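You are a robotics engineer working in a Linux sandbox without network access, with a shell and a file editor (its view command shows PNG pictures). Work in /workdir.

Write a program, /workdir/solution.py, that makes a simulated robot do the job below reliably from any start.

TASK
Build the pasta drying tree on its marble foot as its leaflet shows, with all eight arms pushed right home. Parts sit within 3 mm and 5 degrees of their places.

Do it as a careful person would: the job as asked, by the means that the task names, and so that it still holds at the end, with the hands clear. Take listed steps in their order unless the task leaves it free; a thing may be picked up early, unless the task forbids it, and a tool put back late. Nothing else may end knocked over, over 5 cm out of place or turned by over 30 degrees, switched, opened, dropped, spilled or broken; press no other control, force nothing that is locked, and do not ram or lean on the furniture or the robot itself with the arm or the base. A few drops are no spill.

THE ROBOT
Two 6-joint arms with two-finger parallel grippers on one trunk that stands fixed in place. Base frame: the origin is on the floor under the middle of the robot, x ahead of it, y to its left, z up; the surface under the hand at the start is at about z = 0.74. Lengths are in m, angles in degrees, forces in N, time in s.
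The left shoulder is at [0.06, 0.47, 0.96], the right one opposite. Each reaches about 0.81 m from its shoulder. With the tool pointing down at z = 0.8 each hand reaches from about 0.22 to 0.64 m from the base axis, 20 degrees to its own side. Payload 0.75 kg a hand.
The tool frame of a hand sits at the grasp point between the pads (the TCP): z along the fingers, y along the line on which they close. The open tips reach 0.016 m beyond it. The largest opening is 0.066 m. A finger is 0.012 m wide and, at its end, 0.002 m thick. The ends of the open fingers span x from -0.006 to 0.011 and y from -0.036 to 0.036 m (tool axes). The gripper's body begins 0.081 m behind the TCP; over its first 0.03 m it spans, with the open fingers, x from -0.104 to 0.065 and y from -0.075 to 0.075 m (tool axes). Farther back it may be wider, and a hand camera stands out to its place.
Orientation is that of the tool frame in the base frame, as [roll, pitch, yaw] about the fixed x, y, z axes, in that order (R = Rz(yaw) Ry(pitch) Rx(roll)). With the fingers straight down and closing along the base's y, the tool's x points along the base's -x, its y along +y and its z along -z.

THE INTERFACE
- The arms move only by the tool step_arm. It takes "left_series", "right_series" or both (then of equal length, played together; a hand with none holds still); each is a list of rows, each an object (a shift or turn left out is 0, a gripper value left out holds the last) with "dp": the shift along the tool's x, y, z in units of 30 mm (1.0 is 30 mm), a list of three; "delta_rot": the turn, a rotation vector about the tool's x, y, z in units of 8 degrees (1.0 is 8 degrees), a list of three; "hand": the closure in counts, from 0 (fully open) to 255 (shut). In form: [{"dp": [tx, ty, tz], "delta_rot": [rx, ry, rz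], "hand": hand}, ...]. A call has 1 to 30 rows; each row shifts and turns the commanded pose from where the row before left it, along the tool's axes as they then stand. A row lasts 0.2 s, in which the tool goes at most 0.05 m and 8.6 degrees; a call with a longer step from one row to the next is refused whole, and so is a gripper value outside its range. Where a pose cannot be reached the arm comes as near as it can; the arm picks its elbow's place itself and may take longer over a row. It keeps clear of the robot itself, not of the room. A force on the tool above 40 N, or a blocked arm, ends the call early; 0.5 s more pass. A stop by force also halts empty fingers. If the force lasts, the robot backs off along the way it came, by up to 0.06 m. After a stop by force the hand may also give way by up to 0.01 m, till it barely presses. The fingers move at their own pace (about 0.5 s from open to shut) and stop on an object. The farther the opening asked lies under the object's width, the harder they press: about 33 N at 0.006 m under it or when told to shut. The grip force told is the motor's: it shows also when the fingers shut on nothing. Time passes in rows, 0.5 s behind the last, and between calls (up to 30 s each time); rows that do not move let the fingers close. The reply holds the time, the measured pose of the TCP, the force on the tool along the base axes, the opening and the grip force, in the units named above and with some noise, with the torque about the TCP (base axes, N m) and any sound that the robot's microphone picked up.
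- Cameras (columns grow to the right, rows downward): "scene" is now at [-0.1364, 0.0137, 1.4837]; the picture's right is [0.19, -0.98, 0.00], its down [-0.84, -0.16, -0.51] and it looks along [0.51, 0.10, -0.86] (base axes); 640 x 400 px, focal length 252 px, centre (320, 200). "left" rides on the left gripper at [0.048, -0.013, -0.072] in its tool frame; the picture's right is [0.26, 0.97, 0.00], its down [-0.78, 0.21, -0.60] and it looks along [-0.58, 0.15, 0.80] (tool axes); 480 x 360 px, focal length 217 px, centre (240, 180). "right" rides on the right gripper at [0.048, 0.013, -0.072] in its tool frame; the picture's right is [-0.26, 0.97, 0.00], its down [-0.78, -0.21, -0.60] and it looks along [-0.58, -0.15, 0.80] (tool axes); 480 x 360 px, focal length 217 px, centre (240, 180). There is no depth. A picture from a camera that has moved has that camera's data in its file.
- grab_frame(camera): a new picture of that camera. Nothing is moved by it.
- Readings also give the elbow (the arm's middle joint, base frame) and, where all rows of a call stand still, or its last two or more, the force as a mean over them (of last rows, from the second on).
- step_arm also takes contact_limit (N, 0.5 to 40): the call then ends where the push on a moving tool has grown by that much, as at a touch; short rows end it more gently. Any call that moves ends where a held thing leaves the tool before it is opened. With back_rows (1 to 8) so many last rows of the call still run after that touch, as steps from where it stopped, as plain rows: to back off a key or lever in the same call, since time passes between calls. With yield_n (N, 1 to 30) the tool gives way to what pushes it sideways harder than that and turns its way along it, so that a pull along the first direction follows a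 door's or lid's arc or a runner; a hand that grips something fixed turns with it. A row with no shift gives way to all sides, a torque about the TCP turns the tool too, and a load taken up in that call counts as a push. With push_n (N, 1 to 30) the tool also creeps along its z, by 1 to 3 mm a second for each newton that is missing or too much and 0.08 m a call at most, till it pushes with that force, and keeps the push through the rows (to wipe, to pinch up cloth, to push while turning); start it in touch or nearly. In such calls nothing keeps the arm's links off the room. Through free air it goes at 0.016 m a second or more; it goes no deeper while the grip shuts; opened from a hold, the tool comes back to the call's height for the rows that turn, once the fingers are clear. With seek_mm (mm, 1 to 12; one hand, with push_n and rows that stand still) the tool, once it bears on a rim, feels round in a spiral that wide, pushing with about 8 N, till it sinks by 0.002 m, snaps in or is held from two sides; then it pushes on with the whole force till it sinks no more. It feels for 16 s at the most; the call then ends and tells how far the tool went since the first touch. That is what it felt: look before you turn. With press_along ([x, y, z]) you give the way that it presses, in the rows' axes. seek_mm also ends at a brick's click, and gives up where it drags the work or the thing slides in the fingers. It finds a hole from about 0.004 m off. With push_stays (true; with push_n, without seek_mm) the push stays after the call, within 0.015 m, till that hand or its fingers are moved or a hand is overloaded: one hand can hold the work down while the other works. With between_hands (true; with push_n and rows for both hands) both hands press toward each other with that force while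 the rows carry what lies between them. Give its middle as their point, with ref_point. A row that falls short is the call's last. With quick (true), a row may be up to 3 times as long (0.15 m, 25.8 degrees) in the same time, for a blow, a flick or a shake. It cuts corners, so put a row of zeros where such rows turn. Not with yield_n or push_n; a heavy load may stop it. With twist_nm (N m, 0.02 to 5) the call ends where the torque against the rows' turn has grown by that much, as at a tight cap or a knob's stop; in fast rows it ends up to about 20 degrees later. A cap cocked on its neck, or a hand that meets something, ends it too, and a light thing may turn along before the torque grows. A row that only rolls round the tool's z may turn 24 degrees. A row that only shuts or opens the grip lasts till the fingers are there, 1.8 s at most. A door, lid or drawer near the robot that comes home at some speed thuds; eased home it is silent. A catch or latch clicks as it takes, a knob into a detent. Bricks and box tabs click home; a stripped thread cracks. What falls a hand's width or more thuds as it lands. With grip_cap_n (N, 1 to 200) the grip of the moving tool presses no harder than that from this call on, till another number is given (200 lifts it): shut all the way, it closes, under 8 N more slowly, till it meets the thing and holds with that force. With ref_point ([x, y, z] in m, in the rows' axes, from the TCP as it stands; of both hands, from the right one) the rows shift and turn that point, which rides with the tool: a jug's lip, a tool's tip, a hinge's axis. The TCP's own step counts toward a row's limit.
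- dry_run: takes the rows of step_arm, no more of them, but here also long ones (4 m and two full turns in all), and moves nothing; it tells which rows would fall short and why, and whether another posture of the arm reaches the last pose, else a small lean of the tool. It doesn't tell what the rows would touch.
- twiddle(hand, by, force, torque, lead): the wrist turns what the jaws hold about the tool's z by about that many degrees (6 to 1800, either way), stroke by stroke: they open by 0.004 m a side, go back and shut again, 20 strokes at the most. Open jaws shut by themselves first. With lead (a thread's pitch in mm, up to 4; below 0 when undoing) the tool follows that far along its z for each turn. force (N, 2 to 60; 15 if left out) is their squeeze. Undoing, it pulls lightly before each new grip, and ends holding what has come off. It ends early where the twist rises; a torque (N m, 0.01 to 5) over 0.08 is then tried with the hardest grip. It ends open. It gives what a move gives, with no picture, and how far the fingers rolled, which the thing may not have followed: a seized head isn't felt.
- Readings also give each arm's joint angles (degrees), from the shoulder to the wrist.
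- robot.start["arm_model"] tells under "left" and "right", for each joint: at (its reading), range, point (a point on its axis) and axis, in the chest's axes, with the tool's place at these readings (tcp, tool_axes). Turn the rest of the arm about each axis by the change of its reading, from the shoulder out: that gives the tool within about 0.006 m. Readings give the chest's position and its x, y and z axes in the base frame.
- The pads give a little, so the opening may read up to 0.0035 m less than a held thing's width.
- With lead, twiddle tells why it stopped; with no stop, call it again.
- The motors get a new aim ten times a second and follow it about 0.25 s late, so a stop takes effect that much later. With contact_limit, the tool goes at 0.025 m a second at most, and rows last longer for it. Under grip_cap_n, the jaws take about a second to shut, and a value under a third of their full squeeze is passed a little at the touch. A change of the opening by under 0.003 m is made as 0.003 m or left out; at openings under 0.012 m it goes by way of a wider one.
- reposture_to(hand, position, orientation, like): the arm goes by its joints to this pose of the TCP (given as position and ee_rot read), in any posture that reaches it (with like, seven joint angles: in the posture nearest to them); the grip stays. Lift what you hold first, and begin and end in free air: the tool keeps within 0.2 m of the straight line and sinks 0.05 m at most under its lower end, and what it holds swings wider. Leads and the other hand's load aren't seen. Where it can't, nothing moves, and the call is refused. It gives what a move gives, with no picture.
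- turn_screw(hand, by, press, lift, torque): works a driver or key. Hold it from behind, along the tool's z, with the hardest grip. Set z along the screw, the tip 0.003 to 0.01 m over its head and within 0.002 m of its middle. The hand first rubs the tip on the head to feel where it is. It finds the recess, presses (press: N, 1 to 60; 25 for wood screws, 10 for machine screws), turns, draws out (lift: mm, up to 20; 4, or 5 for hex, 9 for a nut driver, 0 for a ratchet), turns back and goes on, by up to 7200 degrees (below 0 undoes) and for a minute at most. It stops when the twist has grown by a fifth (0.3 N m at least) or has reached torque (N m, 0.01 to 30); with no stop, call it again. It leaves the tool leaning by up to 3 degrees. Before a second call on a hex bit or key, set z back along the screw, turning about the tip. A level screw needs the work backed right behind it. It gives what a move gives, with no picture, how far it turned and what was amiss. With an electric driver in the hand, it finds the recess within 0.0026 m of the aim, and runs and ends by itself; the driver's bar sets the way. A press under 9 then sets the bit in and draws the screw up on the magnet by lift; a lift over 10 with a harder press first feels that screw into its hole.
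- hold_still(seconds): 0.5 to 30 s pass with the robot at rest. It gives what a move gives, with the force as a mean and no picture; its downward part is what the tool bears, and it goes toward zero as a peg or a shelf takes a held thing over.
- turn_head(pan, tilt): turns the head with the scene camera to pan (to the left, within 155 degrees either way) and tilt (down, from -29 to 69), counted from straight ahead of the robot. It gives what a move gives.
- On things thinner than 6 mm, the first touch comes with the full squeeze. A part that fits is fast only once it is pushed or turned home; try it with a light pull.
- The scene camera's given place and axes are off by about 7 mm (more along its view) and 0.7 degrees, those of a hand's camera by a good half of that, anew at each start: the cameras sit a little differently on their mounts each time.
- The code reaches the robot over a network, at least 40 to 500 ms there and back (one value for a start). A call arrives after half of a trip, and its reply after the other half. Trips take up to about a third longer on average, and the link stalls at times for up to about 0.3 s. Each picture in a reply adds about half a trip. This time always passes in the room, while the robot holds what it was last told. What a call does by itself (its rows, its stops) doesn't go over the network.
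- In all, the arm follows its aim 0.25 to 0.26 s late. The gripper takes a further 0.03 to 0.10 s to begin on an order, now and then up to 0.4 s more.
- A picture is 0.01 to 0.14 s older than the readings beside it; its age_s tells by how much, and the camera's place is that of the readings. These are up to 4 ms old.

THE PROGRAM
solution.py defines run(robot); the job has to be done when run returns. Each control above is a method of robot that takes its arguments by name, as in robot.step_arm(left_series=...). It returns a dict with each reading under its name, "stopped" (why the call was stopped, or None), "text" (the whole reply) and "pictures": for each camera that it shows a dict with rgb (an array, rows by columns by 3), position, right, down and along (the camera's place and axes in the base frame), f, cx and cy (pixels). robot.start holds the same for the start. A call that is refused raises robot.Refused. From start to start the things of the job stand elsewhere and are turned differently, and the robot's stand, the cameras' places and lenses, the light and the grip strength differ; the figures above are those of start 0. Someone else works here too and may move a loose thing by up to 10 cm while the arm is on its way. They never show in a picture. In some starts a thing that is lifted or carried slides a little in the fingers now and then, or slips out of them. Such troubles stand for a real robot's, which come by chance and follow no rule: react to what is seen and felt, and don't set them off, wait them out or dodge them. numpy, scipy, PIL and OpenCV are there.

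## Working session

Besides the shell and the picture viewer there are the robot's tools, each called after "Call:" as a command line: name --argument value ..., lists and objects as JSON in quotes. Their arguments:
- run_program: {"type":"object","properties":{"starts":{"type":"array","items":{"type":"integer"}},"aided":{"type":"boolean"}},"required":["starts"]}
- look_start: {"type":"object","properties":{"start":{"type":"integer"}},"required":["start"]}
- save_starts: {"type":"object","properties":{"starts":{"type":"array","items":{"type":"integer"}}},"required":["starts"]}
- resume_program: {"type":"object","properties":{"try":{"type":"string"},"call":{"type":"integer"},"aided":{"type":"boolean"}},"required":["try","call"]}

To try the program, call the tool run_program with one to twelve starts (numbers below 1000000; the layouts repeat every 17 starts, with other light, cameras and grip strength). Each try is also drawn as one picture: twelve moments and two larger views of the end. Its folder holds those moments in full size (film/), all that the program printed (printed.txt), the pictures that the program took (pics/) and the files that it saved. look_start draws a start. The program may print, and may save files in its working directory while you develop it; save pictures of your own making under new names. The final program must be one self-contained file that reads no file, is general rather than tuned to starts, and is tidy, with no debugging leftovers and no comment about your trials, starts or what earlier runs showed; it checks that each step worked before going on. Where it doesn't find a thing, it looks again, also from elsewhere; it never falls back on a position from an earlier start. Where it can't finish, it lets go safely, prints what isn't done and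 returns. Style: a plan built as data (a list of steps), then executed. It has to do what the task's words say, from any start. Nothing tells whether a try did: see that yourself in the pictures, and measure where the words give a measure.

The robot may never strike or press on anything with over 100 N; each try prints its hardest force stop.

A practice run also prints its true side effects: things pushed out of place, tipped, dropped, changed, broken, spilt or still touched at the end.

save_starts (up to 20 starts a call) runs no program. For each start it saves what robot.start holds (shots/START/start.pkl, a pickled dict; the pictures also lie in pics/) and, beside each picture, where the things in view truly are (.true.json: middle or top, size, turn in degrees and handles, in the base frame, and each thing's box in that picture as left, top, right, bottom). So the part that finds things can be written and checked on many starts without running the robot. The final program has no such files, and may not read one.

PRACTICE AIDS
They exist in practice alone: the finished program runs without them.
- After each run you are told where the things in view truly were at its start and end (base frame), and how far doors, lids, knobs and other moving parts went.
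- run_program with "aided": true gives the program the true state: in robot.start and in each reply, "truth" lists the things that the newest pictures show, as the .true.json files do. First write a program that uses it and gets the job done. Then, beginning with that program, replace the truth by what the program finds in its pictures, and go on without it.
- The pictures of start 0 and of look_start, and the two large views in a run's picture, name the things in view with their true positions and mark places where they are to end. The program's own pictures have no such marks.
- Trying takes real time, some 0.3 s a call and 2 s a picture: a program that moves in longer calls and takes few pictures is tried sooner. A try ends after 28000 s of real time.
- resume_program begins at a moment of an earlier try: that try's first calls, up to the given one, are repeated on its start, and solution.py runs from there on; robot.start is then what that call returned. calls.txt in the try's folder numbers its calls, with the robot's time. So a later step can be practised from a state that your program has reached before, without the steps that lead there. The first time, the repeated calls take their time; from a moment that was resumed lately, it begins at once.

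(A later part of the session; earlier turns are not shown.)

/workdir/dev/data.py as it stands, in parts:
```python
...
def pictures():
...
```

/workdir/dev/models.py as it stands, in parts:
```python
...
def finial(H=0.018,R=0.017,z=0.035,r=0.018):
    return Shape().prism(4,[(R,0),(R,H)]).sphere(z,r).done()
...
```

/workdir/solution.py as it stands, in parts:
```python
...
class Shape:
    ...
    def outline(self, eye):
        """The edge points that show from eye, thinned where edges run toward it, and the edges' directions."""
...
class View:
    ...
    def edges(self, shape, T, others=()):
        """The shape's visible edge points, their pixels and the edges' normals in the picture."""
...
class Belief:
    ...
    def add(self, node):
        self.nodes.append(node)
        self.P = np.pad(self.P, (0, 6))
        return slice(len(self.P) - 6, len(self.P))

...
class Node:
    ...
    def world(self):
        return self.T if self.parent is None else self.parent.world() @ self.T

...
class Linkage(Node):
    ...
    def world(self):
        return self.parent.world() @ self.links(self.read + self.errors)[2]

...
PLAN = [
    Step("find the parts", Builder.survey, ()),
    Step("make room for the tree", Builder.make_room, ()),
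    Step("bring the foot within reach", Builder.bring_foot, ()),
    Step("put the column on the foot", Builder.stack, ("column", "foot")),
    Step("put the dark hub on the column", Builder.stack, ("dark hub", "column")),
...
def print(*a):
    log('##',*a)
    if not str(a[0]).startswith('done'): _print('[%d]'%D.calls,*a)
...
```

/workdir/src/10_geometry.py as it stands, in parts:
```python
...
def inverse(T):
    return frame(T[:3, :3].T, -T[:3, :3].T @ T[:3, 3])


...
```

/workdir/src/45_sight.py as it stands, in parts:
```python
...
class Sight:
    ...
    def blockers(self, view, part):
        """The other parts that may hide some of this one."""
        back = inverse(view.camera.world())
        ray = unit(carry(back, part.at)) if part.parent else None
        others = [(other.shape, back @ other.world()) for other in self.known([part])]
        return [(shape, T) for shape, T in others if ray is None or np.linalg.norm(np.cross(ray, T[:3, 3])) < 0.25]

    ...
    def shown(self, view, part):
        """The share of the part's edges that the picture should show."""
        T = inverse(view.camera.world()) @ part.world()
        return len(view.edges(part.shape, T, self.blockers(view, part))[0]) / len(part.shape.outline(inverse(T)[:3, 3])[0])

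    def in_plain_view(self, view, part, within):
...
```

```bash
cd /workdir && cat src/50_arm.py src/55_space.py src/60_cell.py
```

```text
# -------------------------------------------------------------------- arms

class Arm:
    """One arm. Poses are true ones: the known errors of its readings and its friction are made up for.

    Where a method takes tip, it is that frame, given in the tool's, which goes to the pose T.
    """

    WOBBLE = spread(0.5, 0.3)

    def __init__(self, cell, side):
        self.cell, self.robot, self.side = cell, cell.robot, side
        self.sign = 1 if side == "left" else -1
        self.shoulder = shift(0.06, 0.47 * self.sign, 0.96)
        self.parked = pointing([0.25, 0.5 * self.sign, 1.1], 0, 0)
        belief = cell.belief
        self.linkage = Linkage(belief, Node(belief, cell.room, self.shoulder, spread(8, 0.15)))
        self.tool = Node(belief, self.linkage, doubt=self.WOBBLE)
        right, down = [0.256 * self.sign, 0.9667, 0], [-0.7756, 0.2055 * self.sign, -0.5968]
        mount = frame(spin(spin_of(np.c_[right, down, np.cross(right, down)])), [0.048, -0.013 * self.sign, -0.0725])
        self.camera = Camera(belief, self.tool, mount, spread(3.5, 0.3))
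        self.aim = self.read = self.angles = self.width = None
        self.load = self.gripped = None  # what it holds, and at which width
        self.way, self.trim = np.zeros(6), np.zeros((2, 6))

    def take(self, reply):
        """Takes in the readings of a reply."""
        roll, pitch, yaw = reply[self.side + "_ee_rot"]
        read = frame(about_z(yaw) @ about_y(pitch) @ about_x(roll), reply[self.side + "_position"])
        if self.read is not None:
            moved = gap(read, self.read)
            keep = np.exp(-np.linalg.norm(moved[:3]) / 0.5 - np.linalg.norm(moved[3:]) / 2)
            P, states = self.cell.belief.P, self.tool.states
            P[states] *= keep
            P[:, states] *= keep
            self.tool.blur(self.WOBBLE * (1 - keep ** 2))
            self.linkage.blur(np.eye(6) * (0.1 * DEG) ** 2 * (1 - keep ** 2))
            self.tool.T = nudge(np.eye(4), keep * gap(self.tool.T, np.eye(4)))
        self.read, self.width, self.angles = read, reply[self.side + "_grip_width"], reply[self.side + "_joint angles"]
        self.linkage.read = Linkage.solve(inverse(self.shoulder) @ read)

    @property
    def pose(self):
        return self.tool.world()

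    def bearing(self, point):
        return heading(point - self.shoulder[:3, 3])

    def distance(self, points):
        return np.linalg.norm((points - self.shoulder[:3, 3])[..., :2], axis=-1)

    def joints_for(self, T):
        """The readings at which the tool truly is at T; None if it can't get there."""
        q = Linkage.solve(inverse(self.linkage.parent.world()) @ T @ inverse(self.tool.T))
        if q is None:
            return None
        q = q - self.linkage.errors
        return q if ((q > Linkage.LOW) & (q < Linkage.HIGH)).all() else None

    def strain(self, T):
        """How awkward a pose is: 0 well inside the joints' ranges, infinite out of reach."""
        q = self.joints_for(T)
        if q is None:
            return np.inf
        beyond = np.array([(65 - q[2]) / 14, (q[2] - 145) / 7, (abs(q[3]) - 90) / 30, (30 - q[4]) / 7,
                           (q[4] - 105) / 5, (abs(q[5]) - 135) / 12]).clip(0)
        return beyond @ beyond + (abs(q[3]) + abs(q[5])) / 250 if beyond.max() < 2.5 else np.inf

    def lag(self, q, way):
        """How far each joint rests from its command, under gravity, after moving this way."""
        load = np.sin(q[1] * DEG + 0.2) + 0.6 * np.sin((q[1] + q[2]) * DEG)
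        lean = Linkage.links(q)[2][:3, 2] @ level(q[0])
        sag = np.array([0, 0.05 + 1.05 * load + 0.2 * lean, 0.45, -0.4 * np.sin(q[3] * DEG), 0.15 * lean, 0])
        friction = np.array([0.11, 0.5 + 0.5 * load, 0.32, 0.15, 0.2, 0.2])
        return sag - way * friction + (self.trim[0] * (1 + way) + self.trim[1] * (1 - way)) / 2

    def command(self, q, way=np.zeros(6)):
        """The pose to command for these readings; with no way given, the joints neither push nor creep."""
        return self.shoulder @ Linkage.links(q - self.lag(q, way))[2]

    def commands(self, path):
        """The commands that lead the joints through a list of readings."""
        aims, last, self.way = [], self.linkage.read, np.zeros(6)
        for q in path:
            moves = abs(q - last) > 0.03
            self.way, last = np.where(moves, np.sign(q - last), self.way), np.where(moves, q, last)
            aims.append(self.command(q, self.way))
        return aims

    def send(self, aims):
        """Commands these poses, a row each."""
        rows = []
        for aim in aims:
            step = gap(aim, self.aim)
            count = int(max(np.linalg.norm(step[:3]) / 0.045, np.linalg.norm(step[3:]) / (8 * DEG))) + 1
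            for _ in range(count):
                axes = self.aim[:3, :3].T
                self.aim = nudge(self.aim, step / count)
                rows.append({"dp": (axes @ step[:3] / count / 0.03).tolist(),
                             "delta_rot": (axes @ step[3:] / count / (8 * DEG)).tolist()})
        for k in range(0, len(rows), 30):
            self.play(rows[k:k + 30])

    def play(self, rows):
        reply = self.cell.take(self.robot.step_arm(**{self.side + "_series": rows}))
        stopped = reply["stopped"] or "commanded pose is now" in reply["text"]
        if stopped:
            self.reset(self.command(self.linkage.read))
        self.cell.feel()
        if stopped:
            raise Stopped(f"the {self.side} arm was stopped")

    def reset(self, T):
        """Commands a pose outright, so that the commanded pose is known again."""
        R = T[:3, :3]
        angles = [heading([R[2, 2], R[2, 1]]), -np.arcsin(R[2, 0]) / DEG, heading(R[:, 0])]
        try:
            reply = self.robot.reposture_to(hand=self.side, position=T[:3, 3].tolist(), orientation=angles,
                                            like=self.angles)
        except self.robot.Refused:
            self.aim = self.read
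        else:
            self.cell.take(reply)
            self.aim = self.read if reply["stopped"] else T

    def line(self, start, T, pace, tip):
        """Joint readings along the straight way from start to T, pace apart."""
        step = gap(T, start)
        count = int(max(np.linalg.norm(step[:3]), np.linalg.norm(step[3:]) * 0.2) / pace) + 1
        path = [self.joints_for(nudge(start, step * (k + 1) / count) @ inverse(tip)) for k in range(count)]
        if any(q is None for q in path):
            raise Trouble(f"the {self.side} arm can't reach a pose")
        return path

    def follow(self, path):
        aims = self.commands(path)
        self.send(aims + [aims[-1]] * 2 + [self.command(path[-1])])

    def glide(self, T, pace=0.012, tip=np.eye(4)):
        self.follow(self.line(self.pose @ tip, T, pace, tip))

    def push(self, poses, tip):
        """Moves the command on through these poses, wherever the tip is held up, and keeps the force."""
        aims = self.commands([q for a, b in zip(poses, poses[1:]) for q in self.line(a, b, 2.5 * MM, tip)])
        self.send(aims + [aims[-1]])

    def relax(self):
        self.send([self.command(self.linkage.read)])

    def miss(self, T, tip=np.eye(4)):
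        step = gap(T, self.pose @ tip)
        return max(np.linalg.norm(step[:3]), np.linalg.norm(step[3:]) * 0.08)

    def settle(self, T, tip=np.eye(4), within=1.2 * MM):
        """Homes in on T through free air, learning the joints' friction on the way."""
        for _ in range(4):
            if self.miss(T, tip) < within:
                return
            path = self.line(self.pose @ tip, T, 0.01, tip)
            self.follow(path)
            off = (self.linkage.read - path[-1]) * abs(self.way)
            self.trim[(self.way < 0).astype(int), np.arange(6)] += np.clip(0.35 * off, -0.2, 0.2)

    def grip(self, width):
        if abs(width - self.width) > 3 * MM:
            self.play([{"hand": int(np.clip(255 * (1 - width / 0.066), 0, 255))}, {}])


# -------------------------------------------------------------- free space

class Space:
    """The room that an arm has between the other things.

    With width given, it is judged for the hand alone at that opening; else as it is, with its load, which may
    have slid down by sag.
    """

    def __init__(self, cell, arm, width=None, without=(), extra=(), sag=0.0):
        self.arm, self.table = arm, cell.table
        load = [part for part in cell.known() if part.rides_on(arm.tool)]
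        hulls = hand_hulls(width or arm.width)
        hulls += [np.vstack([hull, hull - sag * arm.pose[2, :3]])
                  for part in load for hull in part.hulls(inverse(arm.pose)) if width is None]
        self.planes, self.skin = [ConvexHull(hull).equations for hull in hulls], skin(hulls, 0.01)
        self.skin = np.vstack([self.skin, *hulls[:2]])
        other = cell.other(arm)
        forearm = np.linspace(*self.forearm(other, other.linkage.read)[:2], 10)
        self.points = np.vstack([carry(other.pose, skin(hand_hulls(other.width), 0.02)), *extra,
                                 *(forearm + corner for corner in cuboid(*[(-25, 25)] * 3)),
                                 *(carry(part.world(), part.skin) for part in cell.known([*load, *without]))])

    @staticmethod
    def forearm(arm, q):
        """The elbow, the wrist and the tool's pose at these readings."""
        _, points, T = Linkage.links(q + arm.linkage.errors)
        base = arm.linkage.parent.world()
        return *carry(base, points[2:4]), base @ T @ arm.tool.T

    def room(self, q):
        """The least distance to anything. That to the table top and the rack counts threefold: it is known best."""
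        if q is None:
            return -np.inf
        elbow, wrist, T = self.forearm(self.arm, q)
        below, beside = self.table.clearance(carry(T, self.skin))
        forearm = min(from_segment(self.points, elbow, wrist).min(), *self.table.clearance(np.linspace(elbow, wrist, 6)))
        local = carry(inverse(T), self.points)
        local = local[((local > self.skin.min(0) - 0.04) & (local < self.skin.max(0) + 0.04)).all(1)]
        near = [(local @ planes[:, :3].T + planes[:, 3]).max(1).min(initial=0.04) for planes in self.planes]
        return min(3 * below, beside, forearm - 0.045, *near)

    def access(self, T):
        """The least room on the hand's straight way in to T, and above it."""
        poses = [shift(UP * LIFT) @ T, *(T @ shift(0, 0, -back) for back in (0, 0.025, 0.05, APPROACH))]
        return min(self.room(self.arm.joints_for(pose)) for pose in poses)

    def passage(self, a, b):
        """Readings on the way from a to b, the joints moving evenly."""
        distance = np.linalg.norm(self.forearm(self.arm, a)[2][:3, 3] - self.forearm(self.arm, b)[2][:3, 3])
        return np.linspace(a, b, int(max(abs(b - a).max() / 5, distance / 0.03)) + 2)[1:]

    def route(self, T, margin):
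        """Readings that lead to T with room to spare, by way of other poses where need be; None if none do."""
        arm = self.arm
        poses = [T, arm.parked]
        for end in (arm.pose, T):
            axes = about_z(arm.bearing(end[:3, 3]))
            poses += [end @ shift(0, 0, -out) for out in (0.05, 0.12)]
            poses += [shift(axes @ way) @ end for way in
                      ((0, 0, 0.04), (0, 0, 0.1), (0, 0, 0.2), (-0.1, 0, 0.02), (-0.08, 0, 0.15), (-0.15, 0, 0.28),
                       (-0.04, 0.08, 0.03), (-0.04, -0.08, 0.03), (-0.18, 0, 0.05), (-0.2, 0, 0.2))]
        nodes = [arm.linkage.read, *map(arm.joints_for, poses)]
        if nodes[1] is None:
            return None
        ends = [(arm.pose[:3, 3], self.room(nodes[0])), (T[:3, 3], self.room(nodes[1]))]

        def clear(q):
            at = self.forearm(arm, q)[2][:3, 3]
            wanted = (min(room - 3 * MM, room / 2) + 10 * margin * np.linalg.norm(at - end) for end, room in ends)
            return self.room(q) > min(margin, *wanted)

        nodes = np.array(nodes[:2] + [q for q in nodes[2:] if q is not None and clear(q)])
        lengths = np.linalg.norm((nodes[:, None] - nodes) * [1, 1, 1, 0.4, 0.5, 0.3], axis=2) + 5
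        checked = set()
        while True:
            cost, before = dijkstra(lengths, indices=1, return_predecessors=True)
            if np.isinf(cost[0]):
                return None
            legs = [(0, before[0])]
            while legs[-1][1] != 1:
                legs.append((legs[-1][1], before[legs[-1][1]]))
            for a, b in legs:
                if (a, b) not in checked and not all(map(clear, self.passage(nodes[a], nodes[b]))):
                    lengths[a, b] = lengths[b, a] = np.inf
                    break
                checked.add((a, b))
            else:
                return [q for a, b in legs for q in (*self.passage(nodes[a], nodes[b]), nodes[b])]


# --------------------------------------------------------------- work cell

MISSES = 4  # after so many tries at its fit, a part is put down and gripped anew


class Cell(Sight):
    """Moves the hands through free air, and looks with them and the head."""

    def __init__(self, robot):
        super().__init__()
        self.robot, self.foot = robot, self.parts["foot"]
        self.left, self.right = self.arms = Arm(self, "left"), Arm(self, "right")
        self.head = Camera(self.belief)
        self.take(robot.start)

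    def other(self, arm):
        return self.right if arm is self.left else self.left

    def take(self, reply):
        for arm in self.arms:
            arm.take(reply)
        return reply

    def feel(self):
        """Checks that the hands still have what they gripped. A part may swing square, or be caught by its tenon."""
        for arm in self.arms:
            part = arm.load
            if part is None or abs(arm.width - arm.gripped) < 4 * MM:
                continue
            if part.host is None and abs(arm.width - part.width) < 4 * MM:
                arm.gripped = arm.width
            elif part.host is None and 0.012 < arm.width < 0.02 < arm.gripped:
                part.T = part.T @ shift(0, 0, part.kind.grip[0] * MM - part.shape.height - TENON)
                part.misses, arm.gripped = MISSES, arm.width
            else:
                arm.load = None
                (part.reseat if part.host else part.lose)()
                arm.grip(part.opening)
            raise Trouble(f"the {part.name} slipped in the {arm.side} hand")

    def travel(self, arm, T):
        if arm.miss(T) < 0.01:
            return
        for sag, margin in ((0.025, 0.02), (0, 0.02), (0, 0.006))[arm.load is None:]:
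            path = Space(self, arm, sag=sag).route(T, margin)
            if path:
                break
        else:
            raise Trouble(f"the {arm.side} arm finds no clear way")
        arm.follow(path)
        if arm.miss(T) > 0.03:
            arm.reset(arm.command(arm.linkage.read))
            raise Trouble(f"the {arm.side} arm was held up on its way")

    def park(self, arm):
        if not (arm.load and arm.load.host):
            self.travel(arm, arm.parked)

    def picture(self, arm):
        """A picture from this hand, with both hands' fingers masked."""
        view = View(self.robot.grab_frame(camera=arm.side)["pictures"][arm.side], arm.camera)
        for each in self.arms:
            T = inverse(arm.camera.world()) @ each.pose
            view.free &= ~view.cover([carry(T, side) for hull in FINGER_HULLS
                                      for side in both_fingers(hull, each.width)], 2)
        return view

    def overview(self):
        """A picture from the head, with the arms out of its way."""
        if self.head.parent is None:
            self.robot.turn_head(pan=0, tilt=50)
        for arm in self.arms if self.table else ():
            self.park(arm)
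        picture = self.robot.grab_frame(camera="scene")["pictures"]["scene"]
        if self.head.parent is None:
            axes = spin(spin_of(np.c_[picture["right"], picture["down"], picture["along"]]))
            self.head.place(self.room, frame(axes, picture["position"]), spread(10, 0.8))
        return View(picture, self.head)

    def calibrate(self, arm):
        """Finds how the hand's camera sits, from the open fingers in its picture."""
        view = self.picture(arm)
        view.free[:] = True
        T, G = self.belief.relative(arm.tool, arm.camera)
        points, _, normals = view.edges(finger_shape(arm.width, FINGER_EDGES[:3]), T)
        light = view.rgb.max(2)
        dark = cv2.GaussianBlur((light < 0.6 * np.percentile(light, 75)).astype(np.float32), (0, 0), 1.5)
        shifts = np.mgrid[-12:13, -12:13, -12:13].reshape(3, -1).T * MM
        pixels = view.pixels(points[::2] + shifts[:, None])
        contrast = abs(view.sample(dark, pixels + 2.5 * normals[::2]) - view.sample(dark, pixels - 2.5 * normals[::2]))
        start = shift(shifts[contrast.mean(1).argmax()]) @ T
        fit = view.fit(finger_shape(arm.width), start, T, G @ self.belief.P @ G.T + spread(0.1, 0.01))
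        if fit.share > 0.7:
            self.belief.learn(arm.tool, arm.camera, fit.T, fit.information, fit.pull)
        return fit.share > 0.7

    def handiest(self, point):
        return min(self.arms, key=lambda arm: arm.distance(point) + (arm.load is not None))

    def peer(self, arm, point, side=0, height=0.19):
        """A picture of a point from the hand, at this height over it and turned to this side where it can be."""
        options = []
        for rise, turn, tilt in product((0, 0.1, 0.2), (0, -30, 30, -60, 60), (0, 15, -15, 30, 45)):
            T = pointing([0, 0, 0], arm.bearing(point) + side + turn, tilt)
            eye, ray = carry(T, arm.camera.T[:3, 3]), T[:3, :3] @ about_y(-15)[:, 2]
            distance = (height + rise + eye[2]) / -ray[2]
            T[:3, 3] = point - distance * ray - eye
            options.append((arm.strain(T) + 25 * distance + abs(turn) / 20, T))
        space = Space(self, arm)
        for cost, T in sorted(options, key=lambda option: option[0]):
            if cost < np.inf and space.room(arm.joints_for(T)) > 0.025:
                self.travel(arm, T)
                return self.picture(arm)
        return None

    def scan(self, view):
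        """Brings the loose parts in a picture up to date, and looks for the lost ones.

        The arms on the rack look alike, so they are left to one camera: two might not mean the same arm.
        """
        racked = view.camera is self.right.camera
        for part in self.loose():
            if part.parent is not None and (racked or not part.is_arm) and self.shown(view, part) > 0.5:
                part.absences = 0 if self.track(view, part) else part.absences + self.in_plain_view(view, part, 0.42)
                if part.absences > 1 or part.absences and self.vanished(view, part):
                    self.mislay(part)
        for part in self.parts.values():
            if part.parent is None and not part.is_arm:
                self.find(view, part, part.may_have_fallen)
        self.find_arms(view, racked)

    def whereabouts(self, part, overview):
        """Where to look for a lost part: where it last was, where the head sees its colour, and then everywhere."""
        if part.at.any():
            yield np.r_[part.at[:2], TABLE]
        for T, *_ in list(self.candidates(overview or self.overview(), part, part.may_have_fallen)):
            yield np.r_[carry(T, part.skin.mean(0))[:2], TABLE]
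        for y in np.linspace(self.table.left - 0.12, self.table.right + 0.12, 5):
            for x in (self.table.front + 0.07, min(self.table.backs) - 0.1):
                yield np.array([x, y, TABLE])

    def seek(self, part, overview=None):
        """Looks round the table until a lost part is found; of the arms, any one will do."""
        lost = len(self.known())
        for k, point in enumerate(self.whereabouts(part, overview)):
            arm = self.handiest(point)
            self.park(self.other(arm))
            view = self.peer(arm, point, (0, 25, -25)[k % 3])
            if view:
                self.scan(view)
            if part.parent is not None or part.is_arm and len(self.known()) > lost:
                return
        raise Trouble(f"the {part.name} is not to be found")

    def mislay(self, part):
        """Gives up the place of a part and of what is on it; the loose arms go together."""
        for each in self.known():
            if part in (each, *each.below()) or part.is_arm and each.is_arm and each.parent is part.parent is self.room:
                if each is not part:
                    each.lose()
        part.lose()
        for arm in self.arms:
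            if arm.load and arm.load.parent is None:
                arm.load = None

    def confirm(self, arm, part, view=None):
        """Measures a part from where the hand is, and raises if it or its neighbours aren't as they were taken to be."""
        view = view or self.picture(arm)
        if not self.track(view, part):
            self.doubt(arm, part, view)
        if part.host:
            self.track(view, part.host)
        elif self.reconsider(view, part) > 15:
            raise Trouble(f"the {part.name} is turned another way")
        for other in self.loose():
            if other is not part and not other.is_arm and self.vanished(view, other):
                self.mislay(other)
                self.scan(view)
                raise Trouble(f"the {other.name} is no longer where it was")

    def inspect(self, part, side):
        """Measures a loose part from near, with the hand that is best placed for it."""
        arm = self.handiest(part.at)
        self.park(self.other(arm))
        view = self.peer(arm, part.at, side, 0.14)
        if view and self.shown(view, part) > 0.5:
            self.confirm(arm, part, view)

    def doubt(self, arm, part, view):
        """Deals with a part that was not seen in its place: a loose one is looked for, a fitted one looked at again."""
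        for side in (35, -35) if part.host else ():
            view = self.peer(arm, part.at, side, 0.1) or view
            if self.track(view, part):
                break
        else:
            self.mislay(part)
            self.scan(view)
        raise Trouble(f"the {part.name} was not seen where it should be")
```

```bash
cd /workdir && cat src/70_hands.py
```

```text
# ---------------------------------------------------------------- handling

Choice = namedtuple("Choice", "cost twin grasp skew destination")


def swivel(T, degrees):
    """A tool pose turned about the vertical through its pads."""
    return nudge(T @ PAD, np.r_[0, 0, 0, UP * degrees * DEG]) @ inverse(PAD)


class Handler(Cell):
    """Picks parts up, puts them down and fits them."""

    def choose(self, arm, part, destinations, extra=(), skews=(0,)):
        """The best grasp that has room both where the part is and at one of the destinations; None if none has.

        A skew grasp, with the fingers not square to the part, is only good for moving it aside.
        """
        space = Space(self, arm, part.opening, [] if any(skews) else [part], extra)
        best, starts = Choice(np.inf, None, None, 0, None), []
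        for (roll, twin), (drawback, grasp), skew in product(part.twins(), part.grasps(), skews):
            T = swivel(part.world() @ twin @ grasp, skew)
            rear = carry(inverse(grasp @ arm.camera.T), UP * HALF_ARM)
            blind = 4 * ramp(abs(rear[1] / rear[2]), 0.65, 0.85) * part.is_arm  # its rear end tells how far it slides
            starts.append(Choice(roll + drawback + blind + abs(skew) / 4 + arm.strain(T), twin, grasp, skew, T))
        for cost, twin, grasp, skew, T in sorted(starts, key=lambda choice: choice.cost):
            if cost >= best.cost:
                break
            cost += self.squeeze(space, T)
            held = inverse(part.world() @ twin) @ T
            ends = [(cost + arm.strain(there @ held), there) for there in destinations if cost < best.cost]
            for total, there in sorted(ends, key=lambda end: end[0])[:6]:
                if total < best.cost:
                    total += self.squeeze(space, there @ held)
                    best = min(best, Choice(total, twin, grasp, skew, there), key=lambda choice: choice.cost)
        return best if best.cost < np.inf else None

    @staticmethod
    def squeeze(space, T):
        """The drawback of how little room the hand has at T."""
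        room = space.access(T)
        return 5 * ramp(room, 0.014, 0) if room > 2 * MM else np.inf

    def grasp(self, arm, part, grasp, skew=0, looks=(APPROACH, 0.04)):
        """Shuts the fingers on a part, looking at it from these distances on the way in."""
        def goal(back):
            return swivel(part.world() @ grasp, skew) @ shift(0, 0, -back)

        self.park(self.other(arm))
        arm.grip(part.opening)
        self.travel(arm, goal(looks[0]))
        for back in (*looks[1:], 0.027):
            self.confirm(arm, part)
            arm.settle(goal(back), within=1.2 * MM if back < 0.03 else 4 * MM)
        on_bare_top = part.is_arm and part.at[2] < TABLE + 0.011
        arm.glide(shift(UP * -2.5 * MM * on_bare_top) @ goal(0), 0.007)
        arm.grip(0)
        excess = (arm.width - part.width) / MM
        if not -5 < excess < 3.5 + abs(skew) / 2:
            arm.grip(part.opening)
            arm.glide(arm.pose @ shift(0, 0, -APPROACH))
            raise Trouble(f"the {arm.side} hand missed the {part.name}")
        square = excess < 3.5
        if square and skew:
            part.T = goal(0) @ inverse(grasp)
        part.hand_over(arm.tool)
        part.blur(part.in_pads([1, 2, 1], [3, 1.5, 3]))
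        if square:
            between_pads = np.diag(np.array([0, 2.5 / MM, 0, 1 / DEG, 0, 1 / DEG]) ** 2)
            self.belief.learn(part, arm.tool, inverse(grasp), between_pads)
        arm.load, arm.gripped, part.gripped, part.slack = part, arm.width, part.T, spread(0, 0)

    def pick(self, arm, part, choice):
        part.T = part.T @ choice.twin
        self.grasp(arm, part, choice.grasp, choice.skew)
        part.origin = part.world()
        arm.glide(shift(UP * LIFT) @ arm.pose, 0.007)

    @staticmethod
    def slips(camera, part, sinkings, swings, slides):
        """Poses of a held part, in a camera's frame, after it has sunk, swung and slid in the fingers."""
        pads = inverse(camera.world()) @ part.parent.world() @ PAD
        return [pads @ frame(about_y(swing), (0, 0, sunk * MM)) @ inverse(PAD) @ part.T @ shift(0, 0, slide * MM)
                for sunk, swing, slide in product(sinkings, swings, slides)]

    def check_load(self, arm, view):
        """Measures how the held part now lies in the fingers, in which it may have slid and swung."""
        part = arm.load
        if not part.is_arm:
            part.blur(part.in_pads([0.3, 0.1, 0.3], [0.1, 0.4, 0.1]))
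        for sinking in ((0,), (-8, 8, 16)):
            poses = self.slips(arm.camera, part, sinking, range(-25, 26, 5), range(-44, 21, 4))
            if self.track(view, part, part.in_pads([12, 0.5, 12], [1, 10, 1]), poses):
                return True
        return False

    def let_go(self, arm):
        """Opens the fingers, leaving the part where it is, and draws the hand back."""
        part = arm.load
        arm.relax()
        arm.load, clear = None, arm.pose @ shift(0, 0, -0.055)
        if part.host:
            clear = shift(part.world()[:3, 2] * 0.035 * part.is_arm) @ clear
            part.reseat()
        else:
            part.hand_over(self.room)
            if slope_of(part.T) < 12:
                part.T, part.slack = upright(part.T), ON_TABLE
                part.blur(ON_TABLE / 9)
            else:
                part.slack = TUMBLED
                part.blur(TUMBLED / 4)
        arm.grip(part.opening)
        arm.glide(clear, 0.01)

    def set_down(self, arm, T):
        """Puts the held part on the table at T. An arm comes from high up, as its tip may hang."""
        part = arm.load
        self.travel(arm, shift(UP * (0.09 if part.is_arm else 0.035)) @ T @ inverse(part.T))
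        if not part.is_arm:
            self.check_load(arm, self.picture(arm))
        arm.settle(shift(UP * 0.008) @ T, part.T, 2 * MM)
        arm.push([part.world(), shift(UP * -3 * MM) @ T], part.T)
        self.let_go(arm)
        self.confirm(arm, part)

    def take_aim(self, arm, host):
        """Measures the held part and the tree in one picture."""
        view = self.picture(arm)
        if not self.check_load(arm, view) or arm.load.swung:
            self.distrust(arm)
        for part in host.below():
            self.track(view, part, None if part is self.foot else spread(0, 0))
        if not self.track(view, host) and host is not self.other(arm).load:
            arm.load.misses += 2
            self.doubt(arm, host, view)

    @staticmethod
    def distrust(arm):
        """Gives up what was measured of a held part; an arm is then put down and gripped anew."""
        part = arm.load
        part.misses += MISSES if part.is_arm else 2
        part.as_gripped()
        raise Trouble(f"the {part.name} is not seen to lie right in the {arm.side} hand")

    def show_tip(self, arm, hub, goal):
        """Holds the tip of an arm over the hub, where the other hand's camera can measure it.

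        Level with the hole, the fingers hide most of it from both cameras.
        """
        part, holder = arm.load, self.other(arm)
        backdrop = self.picture(holder)
        self.check_load(holder, backdrop)
        hub.rejoin()
        self.take_aim(arm, hub)
        part.blur(part.in_pads([0.7, 0.1, 0.7], [0.1, 0.7, 0.1]))
        for out in (-6 * MM, -24 * MM):
            arm.settle(goal(out, 0.034), part.tip, 3 * MM)
            poses = self.slips(holder.camera, part, (0,), range(-4, 13, 4), range(-15, 36, 5))
            slack = part.axial(12, 0) + part.in_pads(0, [0, 3, 0])
            if self.track(self.picture(holder).against(backdrop), part, slack, poses):
                return arm.glide(goal(0.012, 0.025), tip=part.tip)
        arm.glide(goal(0.03, 0.075), tip=part.tip)
        arm.linkage.parent.blur(spread(15, 0))  # the hands may be mistaken about each other, and so about the rack
        for other in self.loose():
            if other.is_arm:
                other.lose()
        self.distrust(arm)

    def enter(self, arm, host, seat):
        """Lines the held part up with a seat of host, by sight, and brings it home there."""
        part = arm.load

        def goal(out, above=0.0):
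            return shift(UP * above) @ host.world() @ seat @ shift(0, 0, part.depth + out) @ part.end

        self.travel(arm, goal(0.03, 0.075 * part.is_arm) @ inverse(part.tip))
        if part.is_arm:
            self.show_tip(arm, host, goal)
        else:
            self.take_aim(arm, host)
        for _ in range(3):
            arm.settle(goal(8 * MM), part.tip, 2 * MM)
            self.take_aim(arm, host)
            if arm.miss(goal(8 * MM), part.tip) < 3.5 * MM:
                break
        aside = shift(level(137 * part.misses) * min(part.misses, 3) * 0.8 * MM)
        arm.settle(goal(3.5 * MM) @ aside, part.tip, MM)
        part.host, part.seat = host, seat
        self.press(arm, aside)

    def drive(self, arm, aside, lead):
        """Pushes the held part along its fit in stages, stirring it where it sticks, until it is felt to stop.

        The arm is soft, so it presses the harder the greater the lead of its command.
        """
        part = arm.load
        seat, goal = part.host.world() @ part.seat, part.world() @ part.end

        def out():
            return part.offset()[2, 3]

        for aim in (part.depth - 6 * MM, part.depth - 12 * MM, -4 * MM, -8 * MM, -12 * MM):
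            if aim < out() - 2 * MM:
                start, goal = goal, seat @ shift(0, 0, aim) @ part.end @ aside
                arm.push([start, goal], part.tip)
                if out() > aim + 3 * MM and abs(out()) > 1.5 * MM:
                    yielded = (inverse(goal) @ part.world() @ part.end)[:2, 3].clip(-1.5 * MM, 1.5 * MM)
                    middle = goal @ shift(*-yielded, MM)
                    arm.push([goal, *(middle @ shift(level(45 * k) * (1 + k / 8) * MM) for k in range(17)), goal], part.tip)
                if out() > aim + lead:
                    return

    def press(self, arm, aside=np.eye(4)):
        """Brings the held part home by feel and sees that it is there; else draws it out again."""
        part = arm.load
        for lead, within in ((3 * MM, 2.5 * MM), (8 * MM, 5 * MM)):
            try:
                self.drive(arm, aside, lead)
            except Stopped:
                break
            part.blur(part.axial(1, 0) + part.in_pads([0.3, 0.1, 0.3], [0.1, 0.4, 0.1]))
            if part.offset()[2, 3] > part.depth - 2.5 * MM:
                break
            view = self.picture(arm)
            if part.is_arm:  # the rim of its hole could be taken for its tip
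                mouth = inverse(view.camera.world()) @ part.host.world() @ part.seat @ part.end @ shift(UP * part.depth)
                view.free &= ~view.cover([carry(mouth, cuboid((-8, 8), (-8, 8), (-1, 4)))])
            self.check_load(arm, view)
            self.track(view, part.host)
            T = part.offset()
            if slope_of(T) > 7 or np.linalg.norm((T @ part.end)[:2, 3]) > (8 if part.is_arm else 5) * MM:
                break
            if -5 * MM < T[2, 3] < within:
                return
        part.misses += 1
        arm.relax()
        arm.glide(part.world() @ shift(0, 0, part.depth + 8 * MM - min(part.offset()[2, 3], 0)), 0.004, part.T)
        part.host = None
        raise Trouble(f"the {part.name} does not go into its fit")

    def proud(self, arm, part):
        """How far a fitted part is seen to stand out of its seat."""
        part.blur(part.in_seat([0.2, 0.2, 3], 0.3))
        view = self.picture(arm)
        self.track(view, part.host)
        if not self.track(view, part):
            self.doubt(arm, part, view)
        return part.offset()[2, 3]
```

```bash
cd /workdir && cat src/75_build.py src/80_plan.py
```

```text
# ---------------------------------------------------------------- building

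SPAN = 0.16  # the radius that the fitted arms sweep


class Builder(Handler):
    """The steps of the job. The left hand stacks, turns and holds the tree; the right one fits the arms."""

    def __init__(self, robot):
        super().__init__(robot)
        self.workplace = None

    def survey(self):
        """Calibrates the cameras, finds the table and all parts, and chooses where to build."""
        for arm in self.arms if self.table is None else ():
            for y in (0.3, 0.2, 0.38):
                arm.reset(pointing([0.3, y * arm.sign, 1.06], 0, 0))
                arm.grip(0.066)
                if self.calibrate(arm):
                    break
            arm.reset(arm.parked)
        view = self.overview()
        self.table = self.table or Table(view)
        for part in self.parts.values():
            while part.parent is None:
                self.seek(part, view)
        if self.track(view, self.foot):
            self.table = Table(view)
        arms = [part.world() for part in self.parts.values() if part.is_arm]
        axis = np.linalg.svd([T[:3, 2] for T in arms])[2][0]
        self.table.rack = frame(about_z(heading(axis)), [*np.mean(arms, axis=0)[:2, 3], TABLE])
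        self.workplace = self.best_workplace()

    def small_parts(self):
        return [part for part in self.loose() if part is not self.foot and not part.is_arm]

    def best_workplace(self, shunned=()):
        """Where both hands reach the tree well and its arms can swing round; the foot's own place if that will do."""
        spots = np.vstack([self.foot.at, self.table.spots(0.01, 0.09)])
        rack = from_segment(spots, *carry(self.table.rack, [[0, -0.125, 0], [0, 0.125, 0]]))
        faults = np.array([self.left.distance(spots) - 0.6, self.right.distance(spots) - 0.71, 0.21 - rack,
                           spots[:, 0] + SPAN + 0.02 - min(self.table.backs), 0.085 - self.table.inset(spots)])
        drag = np.linalg.norm(spots - self.foot.at, axis=1)
        crowd = sum(ramp(np.linalg.norm(spots - part.at, axis=1), 0.2, 0.12) for part in self.small_parts())
        crowd += sum(12 * ramp(np.linalg.norm(spots - part.at, axis=1), 0.25, 0.05) for part in shunned)
        brink = ramp(spots[:, 0] - self.table.front, 0.14, 0.08)  # an arm that slips here may fall off the table
        return spots[(20 * faults.clip(0).sum(0) + drag + 0.1 * (drag > 0) + 0.08 * crowd + 0.06 * brink).argmin()]

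    def canopy(self):
        """Points all over the room that the tree and its lower arms will take."""
        rings = [(0.03, z) for z in np.arange(0, 0.3, 0.02)] + [(r, 0.18) for r in np.arange(SPAN, 0.03, -0.02)]
        return np.array([self.workplace + level(a) * r + UP * z for r, z in rings for a in range(0, 360, 8)])

    def in_the_way(self):
        """The small parts that the foot would run into, or that could not be taken from under the arms."""
        for part in self.small_parts():
            lane = from_segment(part.at, self.foot.at, self.workplace)
            if lane < min(0.095 + part.shape.radius, np.linalg.norm(part.at - self.foot.at) - 2 * MM):
                yield part
            elif part.name not in ("column", "dark hub") and np.linalg.norm(part.at - self.workplace) < 0.26:
                choice = self.choose(self.left, part, [part.world()], [self.canopy()])
                if choice is None or choice.cost > 5:
                    yield part

    def fitter(self, part):
        return self.right if part.is_arm else self.left

    def berths(self, part, arm):
        """Free spots on the table that this hand reaches, away from the tree and handy for fitting; the best first."""
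        spots = self.table.spots(0.02, 0.09 if part.is_arm else 0.05)
        spots = spots[np.maximum(arm.distance(spots), self.fitter(part).distance(spots)) < 0.67]
        others = np.vstack([carry(other.world(), other.skin[::3]) for other in self.known([part])])
        room = np.linalg.norm(spots[:, None, :2] - others[:, :2], axis=2).min(1) - HALF_ARM * part.is_arm
        room = np.minimum(room, from_segment(spots, self.foot.at, self.workplace) - 0.075)
        faults = np.array([0.08 - room, 0.23 - np.linalg.norm(spots - self.workplace, axis=1),
                           abs(self.fitter(part).distance(spots) - 0.42) - 0.12,
                           spots[:, 0] + 0.12 - min(self.table.backs)])
        cost = 10 * faults.clip(0).sum(0) + 0.3 * np.linalg.norm(spots - part.at, axis=1)
        chosen = []
        for k in np.argsort(cost):
            if room[k] > 0.045 and len(chosen) < 3 and all(np.linalg.norm(spots[k] - spot) > 0.05 for spot in chosen):
                chosen.append(spots[k])
        return chosen

    def resting_poses(self, part, arm):
        """Lists of poses to put a part down in: standing, else lying across the left hand's way, else as it is."""
        spots, yaws, R = self.berths(part, arm), range(0, 360, 30), part.world()[:3, :3]
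        if not part.is_arm:
            for spot in spots:
                yield [frame(about_z(yaw), spot) for yaw in yaws]
        for spot in spots:
            lying = product(yaws, (0,)) if part.is_arm else product((-90, 90), range(0, 360, 90))
            yield [frame(about_z(self.left.bearing(spot) + turn) @ about_y(90) @ about_z(face),
                         spot + UP * max(part.width / 2, 8 * MM)) for turn, face in lying]
        for spot in spots:
            yield [frame(about_z(yaw) @ R, spot - UP * (part.skin @ R[2]).min()) for yaw in yaws]

    def move_aside(self, part):
        """Moves a loose part to a free spot, with whichever hand can."""
        places = zip_longest(*(self.resting_poses(part, arm) for arm in self.arms), fillvalue=[])
        for skews, lists in product(((0,), (-15, 15, -30, 30, 45)), places):
            options = [(self.choose(arm, part, poses, skews=skews), arm, poses)
                       for arm, poses in zip(self.arms, lists) if poses]
            options = [(choice.cost + 5 * (arm.load is not None) + 8 * (arm is not self.fitter(part)), choice, arm, poses)
                       for choice, arm, poses in options if choice]
            if options:
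                _, choice, arm, destinations = min(options, key=lambda option: option[0])
                if arm.load:
                    self.empty(arm)
                    return self.move_aside(part)
                self.pick(arm, part, choice)
                self.put_down(arm, destinations)
                return True
        return False

    def empty(self, arm, but=None):
        """Frees a hand: of the tree where it is, of a loose part at a free spot."""
        part = arm.load
        if part is None or part is but:
            return
        if part.host or part is self.foot:
            return self.let_go(arm)
        self.put_down(arm, [part.origin @ shift(0, 0, slide * MM) for slide in (0, -10, 10, -20, 20) if part.is_arm])

    def put_down(self, arm, preferred):
        """Puts the held part down in one of the preferred poses, else at a free spot, else where it came from."""
        part, space = arm.load, Space(self, arm, arm.load.opening)
        if part.is_arm:  # however it has swung in the fingers, what it is laid on will level it
            part.as_gripped((inverse(part.gripped) @ part.T)[2, 3])
        for destinations in filter(len, (preferred, *self.resting_poses(part, arm), [part.origin])):
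            cost, T = self.easiest(arm, space, destinations)
            if cost < np.inf:
                return self.set_down(arm, T)
        part.as_gripped()
        raise Trouble(f"there is no place to put the {part.name} down")

    def easiest(self, arm, space, destinations):
        """The cost of the best of these poses for the held part, and that pose."""
        tools = [T @ inverse(arm.load.T) for T in destinations]
        costs = [arm.strain(T) + self.squeeze(space, T) for T in tools]
        return min(costs), destinations[int(np.argmin(costs))]

    def fetch(self, arm, part, destinations):
        """Picks up a loose part so that it can be brought to one of the destinations, or makes that easier."""
        for side in (40, -40) if part.askew else ():
            self.inspect(part, side)
        choice = self.choose(arm, part, destinations)
        if choice is None and not part.askew:
            self.inspect(part, 0)
            choice = self.choose(arm, part, destinations)
        if choice:
            return self.pick(arm, part, choice)
        near = sorted((other for other in self.loose() if other is not self.foot and (other is part or not other.is_arm)),
                      key=lambda other: np.linalg.norm(other.at - part.at))
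        moved = any(self.move_aside(other) for other in near if np.linalg.norm(other.at - part.at) < 0.2)
        if not (moved or self.make_way(part)):
            self.mislay(part)
        raise Trouble(f"the {part.name} could not be taken as it lay")

    def make_way(self, part):
        """Walks the tree away from a part that it screens from both hands, while it is low enough not to tip."""
        hub = self.parts["dark hub"]
        if not hub.home or self.parts["teal hub"].host or np.linalg.norm(part.at - self.foot.at) > 0.25:
            return False
        for arm in self.arms:
            self.empty(arm)
        self.workplace = self.best_workplace([part])
        for other in list(self.in_the_way()):
            if other is not part:
                self.move_aside(other)
        self.hold(hub)
        for _ in range(5):
            if np.linalg.norm(self.foot.at - self.workplace) > 0.01:
                self.turn(hub, 60, 0.02)
                self.turn(hub, -60, 0.02)
        self.turn(hub, PLAY)
        self.square_up(hub.name)
        return True

    def make_room(self):
        for part in self.parts.values():
            if part.parent is None and not part.is_arm:
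                self.seek(part)
        for arm in self.arms:
            self.empty(arm, self.foot)
        for part in list(self.in_the_way()):
            if not self.move_aside(part):
                self.workplace = self.best_workplace()

    def bring_foot(self):
        """Slides the foot, which is too heavy to lift, to the workplace by its tenon."""
        foot = self.foot
        for arm in self.arms:
            self.empty(arm)
        if foot.parent is None:
            self.seek(foot)
        if np.linalg.norm(foot.at - self.workplace) > 0.012:
            self.workplace = self.best_workplace()
            self.make_room()
        if np.linalg.norm(foot.at - self.workplace) > 0.012:
            ends = [frame(about_z(turn) @ foot.world()[:3, :3], self.workplace) for turn in (0, -20, 20)]
            choices = [(self.choose(arm, foot, ends), arm) for arm in self.arms]
            choice, arm = min(choices, key=lambda entry: entry[0].cost if entry[0] else np.inf)
            if choice is None:
                raise Trouble("neither hand can slide the foot")
            self.grasp(arm, foot, choice.grasp)
            for _ in range(3):
                if np.linalg.norm(foot.at - self.workplace) > 0.007:
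                    lead = unit(self.workplace - foot.at) * 5 * MM
                    arm.glide(shift(lead) @ choice.destination, 0.006, foot.T)
            self.let_go(arm)
            self.park(self.right)
        for side in (20, -20):
            self.park(self.right)
            self.confirm(self.left, foot, self.peer(self.left, foot.at + UP * 0.03, side, 0.06))

    def fit(self, arm, part, host, seats):
        """Fits a part at one of these seats of host, lets go, and sees that it is home."""
        self.empty(arm, part)
        if part.host is None:
            if part.misses >= MISSES:
                self.empty(arm)
                part.misses = 0
            if part.parent is None:
                self.seek(part)
            destinations = [host.world() @ seat for seat in seats]
            if arm.load is None:
                self.fetch(arm, part, destinations)
            cost, T = self.easiest(arm, Space(self, arm, part.opening), destinations)
            if cost == np.inf:
                self.empty(arm)
                raise Trouble(f"the {part.name} lay awkwardly in the hand")
            self.enter(arm, host, next(seat for seat, there in zip(seats, destinations) if there is T))
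        else:
            if arm.load is None:
                choice = self.choose(arm, part, [part.world()])
                if choice is None:
                    raise Trouble(f"the {part.name} is out of the hand's reach")
                self.grasp(arm, part, choice.grasp)
            self.press(arm)
        self.let_go(arm)
        if self.proud(arm, part) > (2.2 + 1.5 * part.presses) * MM:
            part.presses += 1
            raise Trouble(f"the {part.name} is not quite home")
        part.home = True

    def stack(self, name, host_name):
        part, host = self.parts[name], self.parts[host_name]
        self.empty(self.right)
        self.park(self.right)
        self.fit(self.left, part, host, host.top_seats())

    def turn(self, hub, degrees, stride=0.0):
        """Turns the whole tree by the held hub, upright over its foot, and shifts it by up to stride toward the
        workplace; slowly, since rattling works the arms loose."""
        foot, below = self.foot, hub.below()
        way = self.workplace - foot.at
        drift = unit(way) * min(np.linalg.norm(way), stride)
        at = foot.at + drift + UP * (sum(part.shape.height for part in below) - 1.5 * MM)
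        try:
            self.left.glide(frame(about_z(heading(hub.world()[:3, 0]) + degrees), at), 0.004, hub.T)
        finally:
            if hub.parent is self.left.tool and abs(degrees) > 6:
                hub.blur(hub.axial(0, 4))
                for part in below[1:]:
                    part.reseat()
                foot.T = foot.T @ frame(about_z(heading(hub.offset()[:3, 0])))
                foot.blur(spread([4 + stride / MM / 2] * 2 + [0], [0, 0, 5]))
                hub.rejoin()

    def stroke(self, hub, degrees):
        """Takes the hub anew by two flats without holes, and turns it clockwise by this much into the holding pose."""
        side = self.left.bearing(self.foot.at) - 45 + degrees - heading(hub.world()[:3, 0])

        def grasp(tilt):
            return pointing(UP * 0.028, side, tilt) @ inverse(PAD)

        tilt = min((30, 35, 40, 45), key=lambda tilt: abs(tilt - 40) / 10 + sum(
            self.left.strain(hub.world() @ frame(about_z(turn)) @ grasp(tilt)) for turn in (0, -degrees)))
        self.grasp(self.left, hub, grasp(tilt), looks=(0.055,))
        if abs(degrees) > 6:
            self.turn(hub, -degrees - 2 * PLAY, 5 * MM * (abs(degrees) > 26))
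            self.turn(hub, PLAY)
        self.check_load(self.left, self.picture(self.left))

    def fitted_arms(self, hub):
        return [part for part in self.parts.values() if part.is_arm and part.host is hub]

    def to_turn(self, hub, seat):
        """How far the tree must turn clockwise for this hole to face the right hand."""
        return wrap(heading((hub.world() @ seat)[:3, 2]) - self.left.bearing(self.foot.at) + 90 - 160) + 160

    def present(self, hub):
        """Turns and holds the tree with a hole that wants an arm toward the right hand; gives its seat and its arm."""
        for _ in range(5):
            holes = [(seat, next((part for part in self.fitted_arms(hub) if np.allclose(part.seat, seat)), None))
                     for seat in hub.hole_seats()]
            seat, part = min((hole for hole in holes if not (hole[1] and hole[1].home)),
                             key=lambda hole: self.to_turn(hub, hole[0]))
            if self.left.load is hub and self.to_turn(hub, seat) < 18:
                return seat, part
            if self.right.load and self.right.load.host:
                self.let_go(self.right)
            self.empty(self.left)
            degrees = self.to_turn(hub, seat)
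            self.stroke(hub, degrees if degrees < 112 else (degrees - 22) % 90 + 22)
        raise Trouble(f"no hole of the {hub.name} comes round")

    def next_arm(self, destination):
        """The spare arm to fit next. One that has fallen may lie on the others, so it is sought and taken first."""
        spare = [part for part in self.parts.values() if part.is_arm and part.host is None]
        lost = [part for part in spare if part.parent is None]
        if lost == spare or not all(part.sought for part in lost):
            for part in lost:
                part.sought = True
            self.seek(lost[0])
        spare = sorted((part for part in spare if part.parent),
                       key=lambda part: (not part.askew, self.right.distance(part.at)))
        return next((part for part in spare if self.choose(self.right, part, [destination])), spare[0])

    def fit_arm(self, hub_name, _):
        hub = self.parts[hub_name]
        seat, part = self.present(hub)
        self.fit(self.right, part or self.right.load or self.next_arm(hub.world() @ seat), hub, [seat])

    def hold(self, hub):
        """Takes the hub into the holding pose, by way of a clockwise turn."""
        self.park(self.right)
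        if self.left.load is not hub:
            self.stroke(hub, wrap(self.to_turn(hub, hub.hole_seats()[0]) - 55, 90) + 55)

    def square_up(self, hub_name):
        """Turning leaves every tenon at one end of its play; turning back and forth shares that out."""
        hub = self.parts[hub_name]
        self.hold(hub)
        joints = len(hub.below())
        self.turn(hub, PLAY * (2 * joints - 3))
        self.turn(hub, -PLAY * (joints - 2))
        self.let_go(self.left)
        self.confirm(self.left, hub)

    def withdraw(self):
        """Frees both hands and takes them clear, as far as that can be done."""
        for arm in self.arms:
            for action in (self.empty, self.park):
                try:
                    action(arm)
                except (Trouble, self.robot.Refused) as trouble:
                    print(trouble)


# -------------------------------------------------------------------- plan

Step = namedtuple("Step", "words action arguments")


def tier(hub):
    return [*(Step(f"push arm {n} of 4 home in the {hub}", Builder.fit_arm, (hub, n)) for n in range(1, 5)),
            Step(f"square up the tree under the {hub}", Builder.square_up, (hub,))]


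PLAN = [
    Step("find the parts", Builder.survey, ()),
    Step("make room for the tree", Builder.make_room, ()),
    Step("bring the foot within reach", Builder.bring_foot, ()),
    Step("put the column on the foot", Builder.stack, ("column", "foot")),
    Step("put the dark hub on the column", Builder.stack, ("dark hub", "column")),
    *tier("dark hub"),
    Step("put the spacer on the dark hub", Builder.stack, ("spacer", "dark hub")),
    Step("put the teal hub on the spacer", Builder.stack, ("teal hub", "spacer")),
    *tier("teal hub"),
    Step("put the finial on the teal hub", Builder.stack, ("finial", "teal hub")),
]
TRIES = 15


def holds(builder, step):
    """Whether what a finished step achieved is still so."""
    if step.action is Builder.bring_foot:
        in_place = np.linalg.norm(builder.foot.at - builder.workplace) < 0.04
        return builder.foot.parent is not None and (in_place or builder.parts["column"].home)
    if step.action is Builder.stack:
        return builder.parts[step.arguments[0]].home
    if step.action is Builder.fit_arm:
        return sum(part.home for part in builder.fitted_arms(builder.parts[step.arguments[0]])) >= step.arguments[1]
    return True


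def run(robot):
    builder, finished, failures = Builder(robot), set(), Counter()
    while True:
        open_steps = [step for step in PLAN if step not in finished or not holds(builder, step)]
        if not open_steps or failures[open_steps[0]] >= TRIES:
            break
        step = open_steps[0]
        try:
            step.action(builder, *step.arguments)
            finished.add(step)
            print("done:", step.words)
        except Exception as trouble:  # whatever stops a step, the hands must not be left holding something
            failures[step] += 1
            print(f"trouble ({step.words}): {trouble}")
    builder.withdraw()
    for step in open_steps:
        print("not done:", step.words)
```

```bash
cd /workdir && cat src/*.py > solution.py && awk '{ if (length($0) > 125) print FILENAME": "FNR": "length($0) }' solution.py; python -m pyflakes solution.py 2>&1 | head; python -c "import ast;ast.parse(open('solution.py').read());print('ok')"; grep -n -i -E "dbg|debug|trial|start [0-9]|open\(|pickle|truth|savez|imwrite" solution.py; md5sum solution.py; cp solution.py /workdir/final_candidate_1.py; head -20 solution.py
python - <<'E'
import re,ast
src=open('/workdir/solution.py').read()
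tree=ast.parse(src)
names=set()
for n in ast.walk(tree):
    if isinstance(n,(ast.FunctionDef,ast.ClassDef)): names.add(n.name)
for n in tree.body:
    if isinstance(n,ast.Assign):
        for t in n.targets:
            for x in ast.walk(t):
                if isinstance(x,ast.Name): names.add(x.id)
for k in sorted(names):
    if len(re.findall(r'\b'+re.escape(k)+r'\b',src))<2: print('unused',k)
E
```

```text
solution.py: 888: 126
python3.13: No module named pyflakes
ok
9ab9282c12f550641b41ac5988d0d2c3  solution.py
from collections import Counter, namedtuple
from itertools import combinations, product, zip_longest

import cv2
import numpy as np
from scipy.sparse.csgraph import dijkstra
from scipy.spatial import ConvexHull

MM = 0.001
DEG = np.pi / 180
TABLE = 0.74
UP = np.array([0.0, 0.0, 1.0])


class Trouble(Exception):
    """A step did not work out."""


class Stopped(Trouble):
    """An arm met too much force."""
```

```bash
cd /workdir && sed -n 886,890p solution.py && python - <<'E'
p='/workdir/src/10_geometry.py'
s=open(p).read()
doc='''"""Builds the pasta drying tree: foot, column, dark hub, four arms, spacer, teal hub, four arms, finial.

The parts are found by laying their shapes over the pictures. One filter holds their poses together with the errors
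of the arms and cameras. The steps are listed in PLAN, at the end.
"""
'''
if not s.startswith('"""'):
    open(p,'w').write(doc+s)
p='/workdir/src/45_sight.py'
s=open(p).read()
old='''        T = inverse(view.camera.world()) @ part.world()
        return len(view.edges(part.shape, T, self.blockers(view, part))[0]) / len(part.shape.outline(inverse(T)[:3, 3])[0])
'''
print(old in s)
E
awk '{ if (length($0) > 122) print FNR": "$0 }' solution.py; cat tools/exp.sh
```

```text
        """The poses in which the part can rest at the origin: as it was laid out, or on anything after a fall."""
        if not tumbled:
            return [frame(about_z(yaw), UP * RACK_HEIGHT) @ LYING for yaw in range(0, 180, 3)] if part.is_arm else [np.eye(4)]
        corners, poses = np.vstack(part.shape.hulls), []
        for tilt, lift in product(part.kind.rests, (0, 0.024)):
True
857:         return len(view.edges(part.shape, T, self.blockers(view, part))[0]) / len(part.shape.outline(inverse(T)[:3, 3])[0])
888:             return [frame(about_z(yaw), UP * RACK_HEIGHT) @ LYING for yaw in range(0, 180, 3)] if part.is_arm else [np.eye(4)]
914:             found.append(np.c_[inside - 0.7 * around, np.full(len(near), n), near, view.pixels(carry(back, near + middle))])
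1666:                     arm.push([goal, *(middle @ shift(level(45 * k) * (1 + k / 8) * MM) for k in range(17)), goal], part.tip)
#!/bin/bash
# builds solution.py from the core, the development hooks and optional lines
cd /workdir; cat src/*.py dev/dbg.py > solution.py; for l in "$@"; do echo "$l" >> solution.py; done; python -c "import solution"
```

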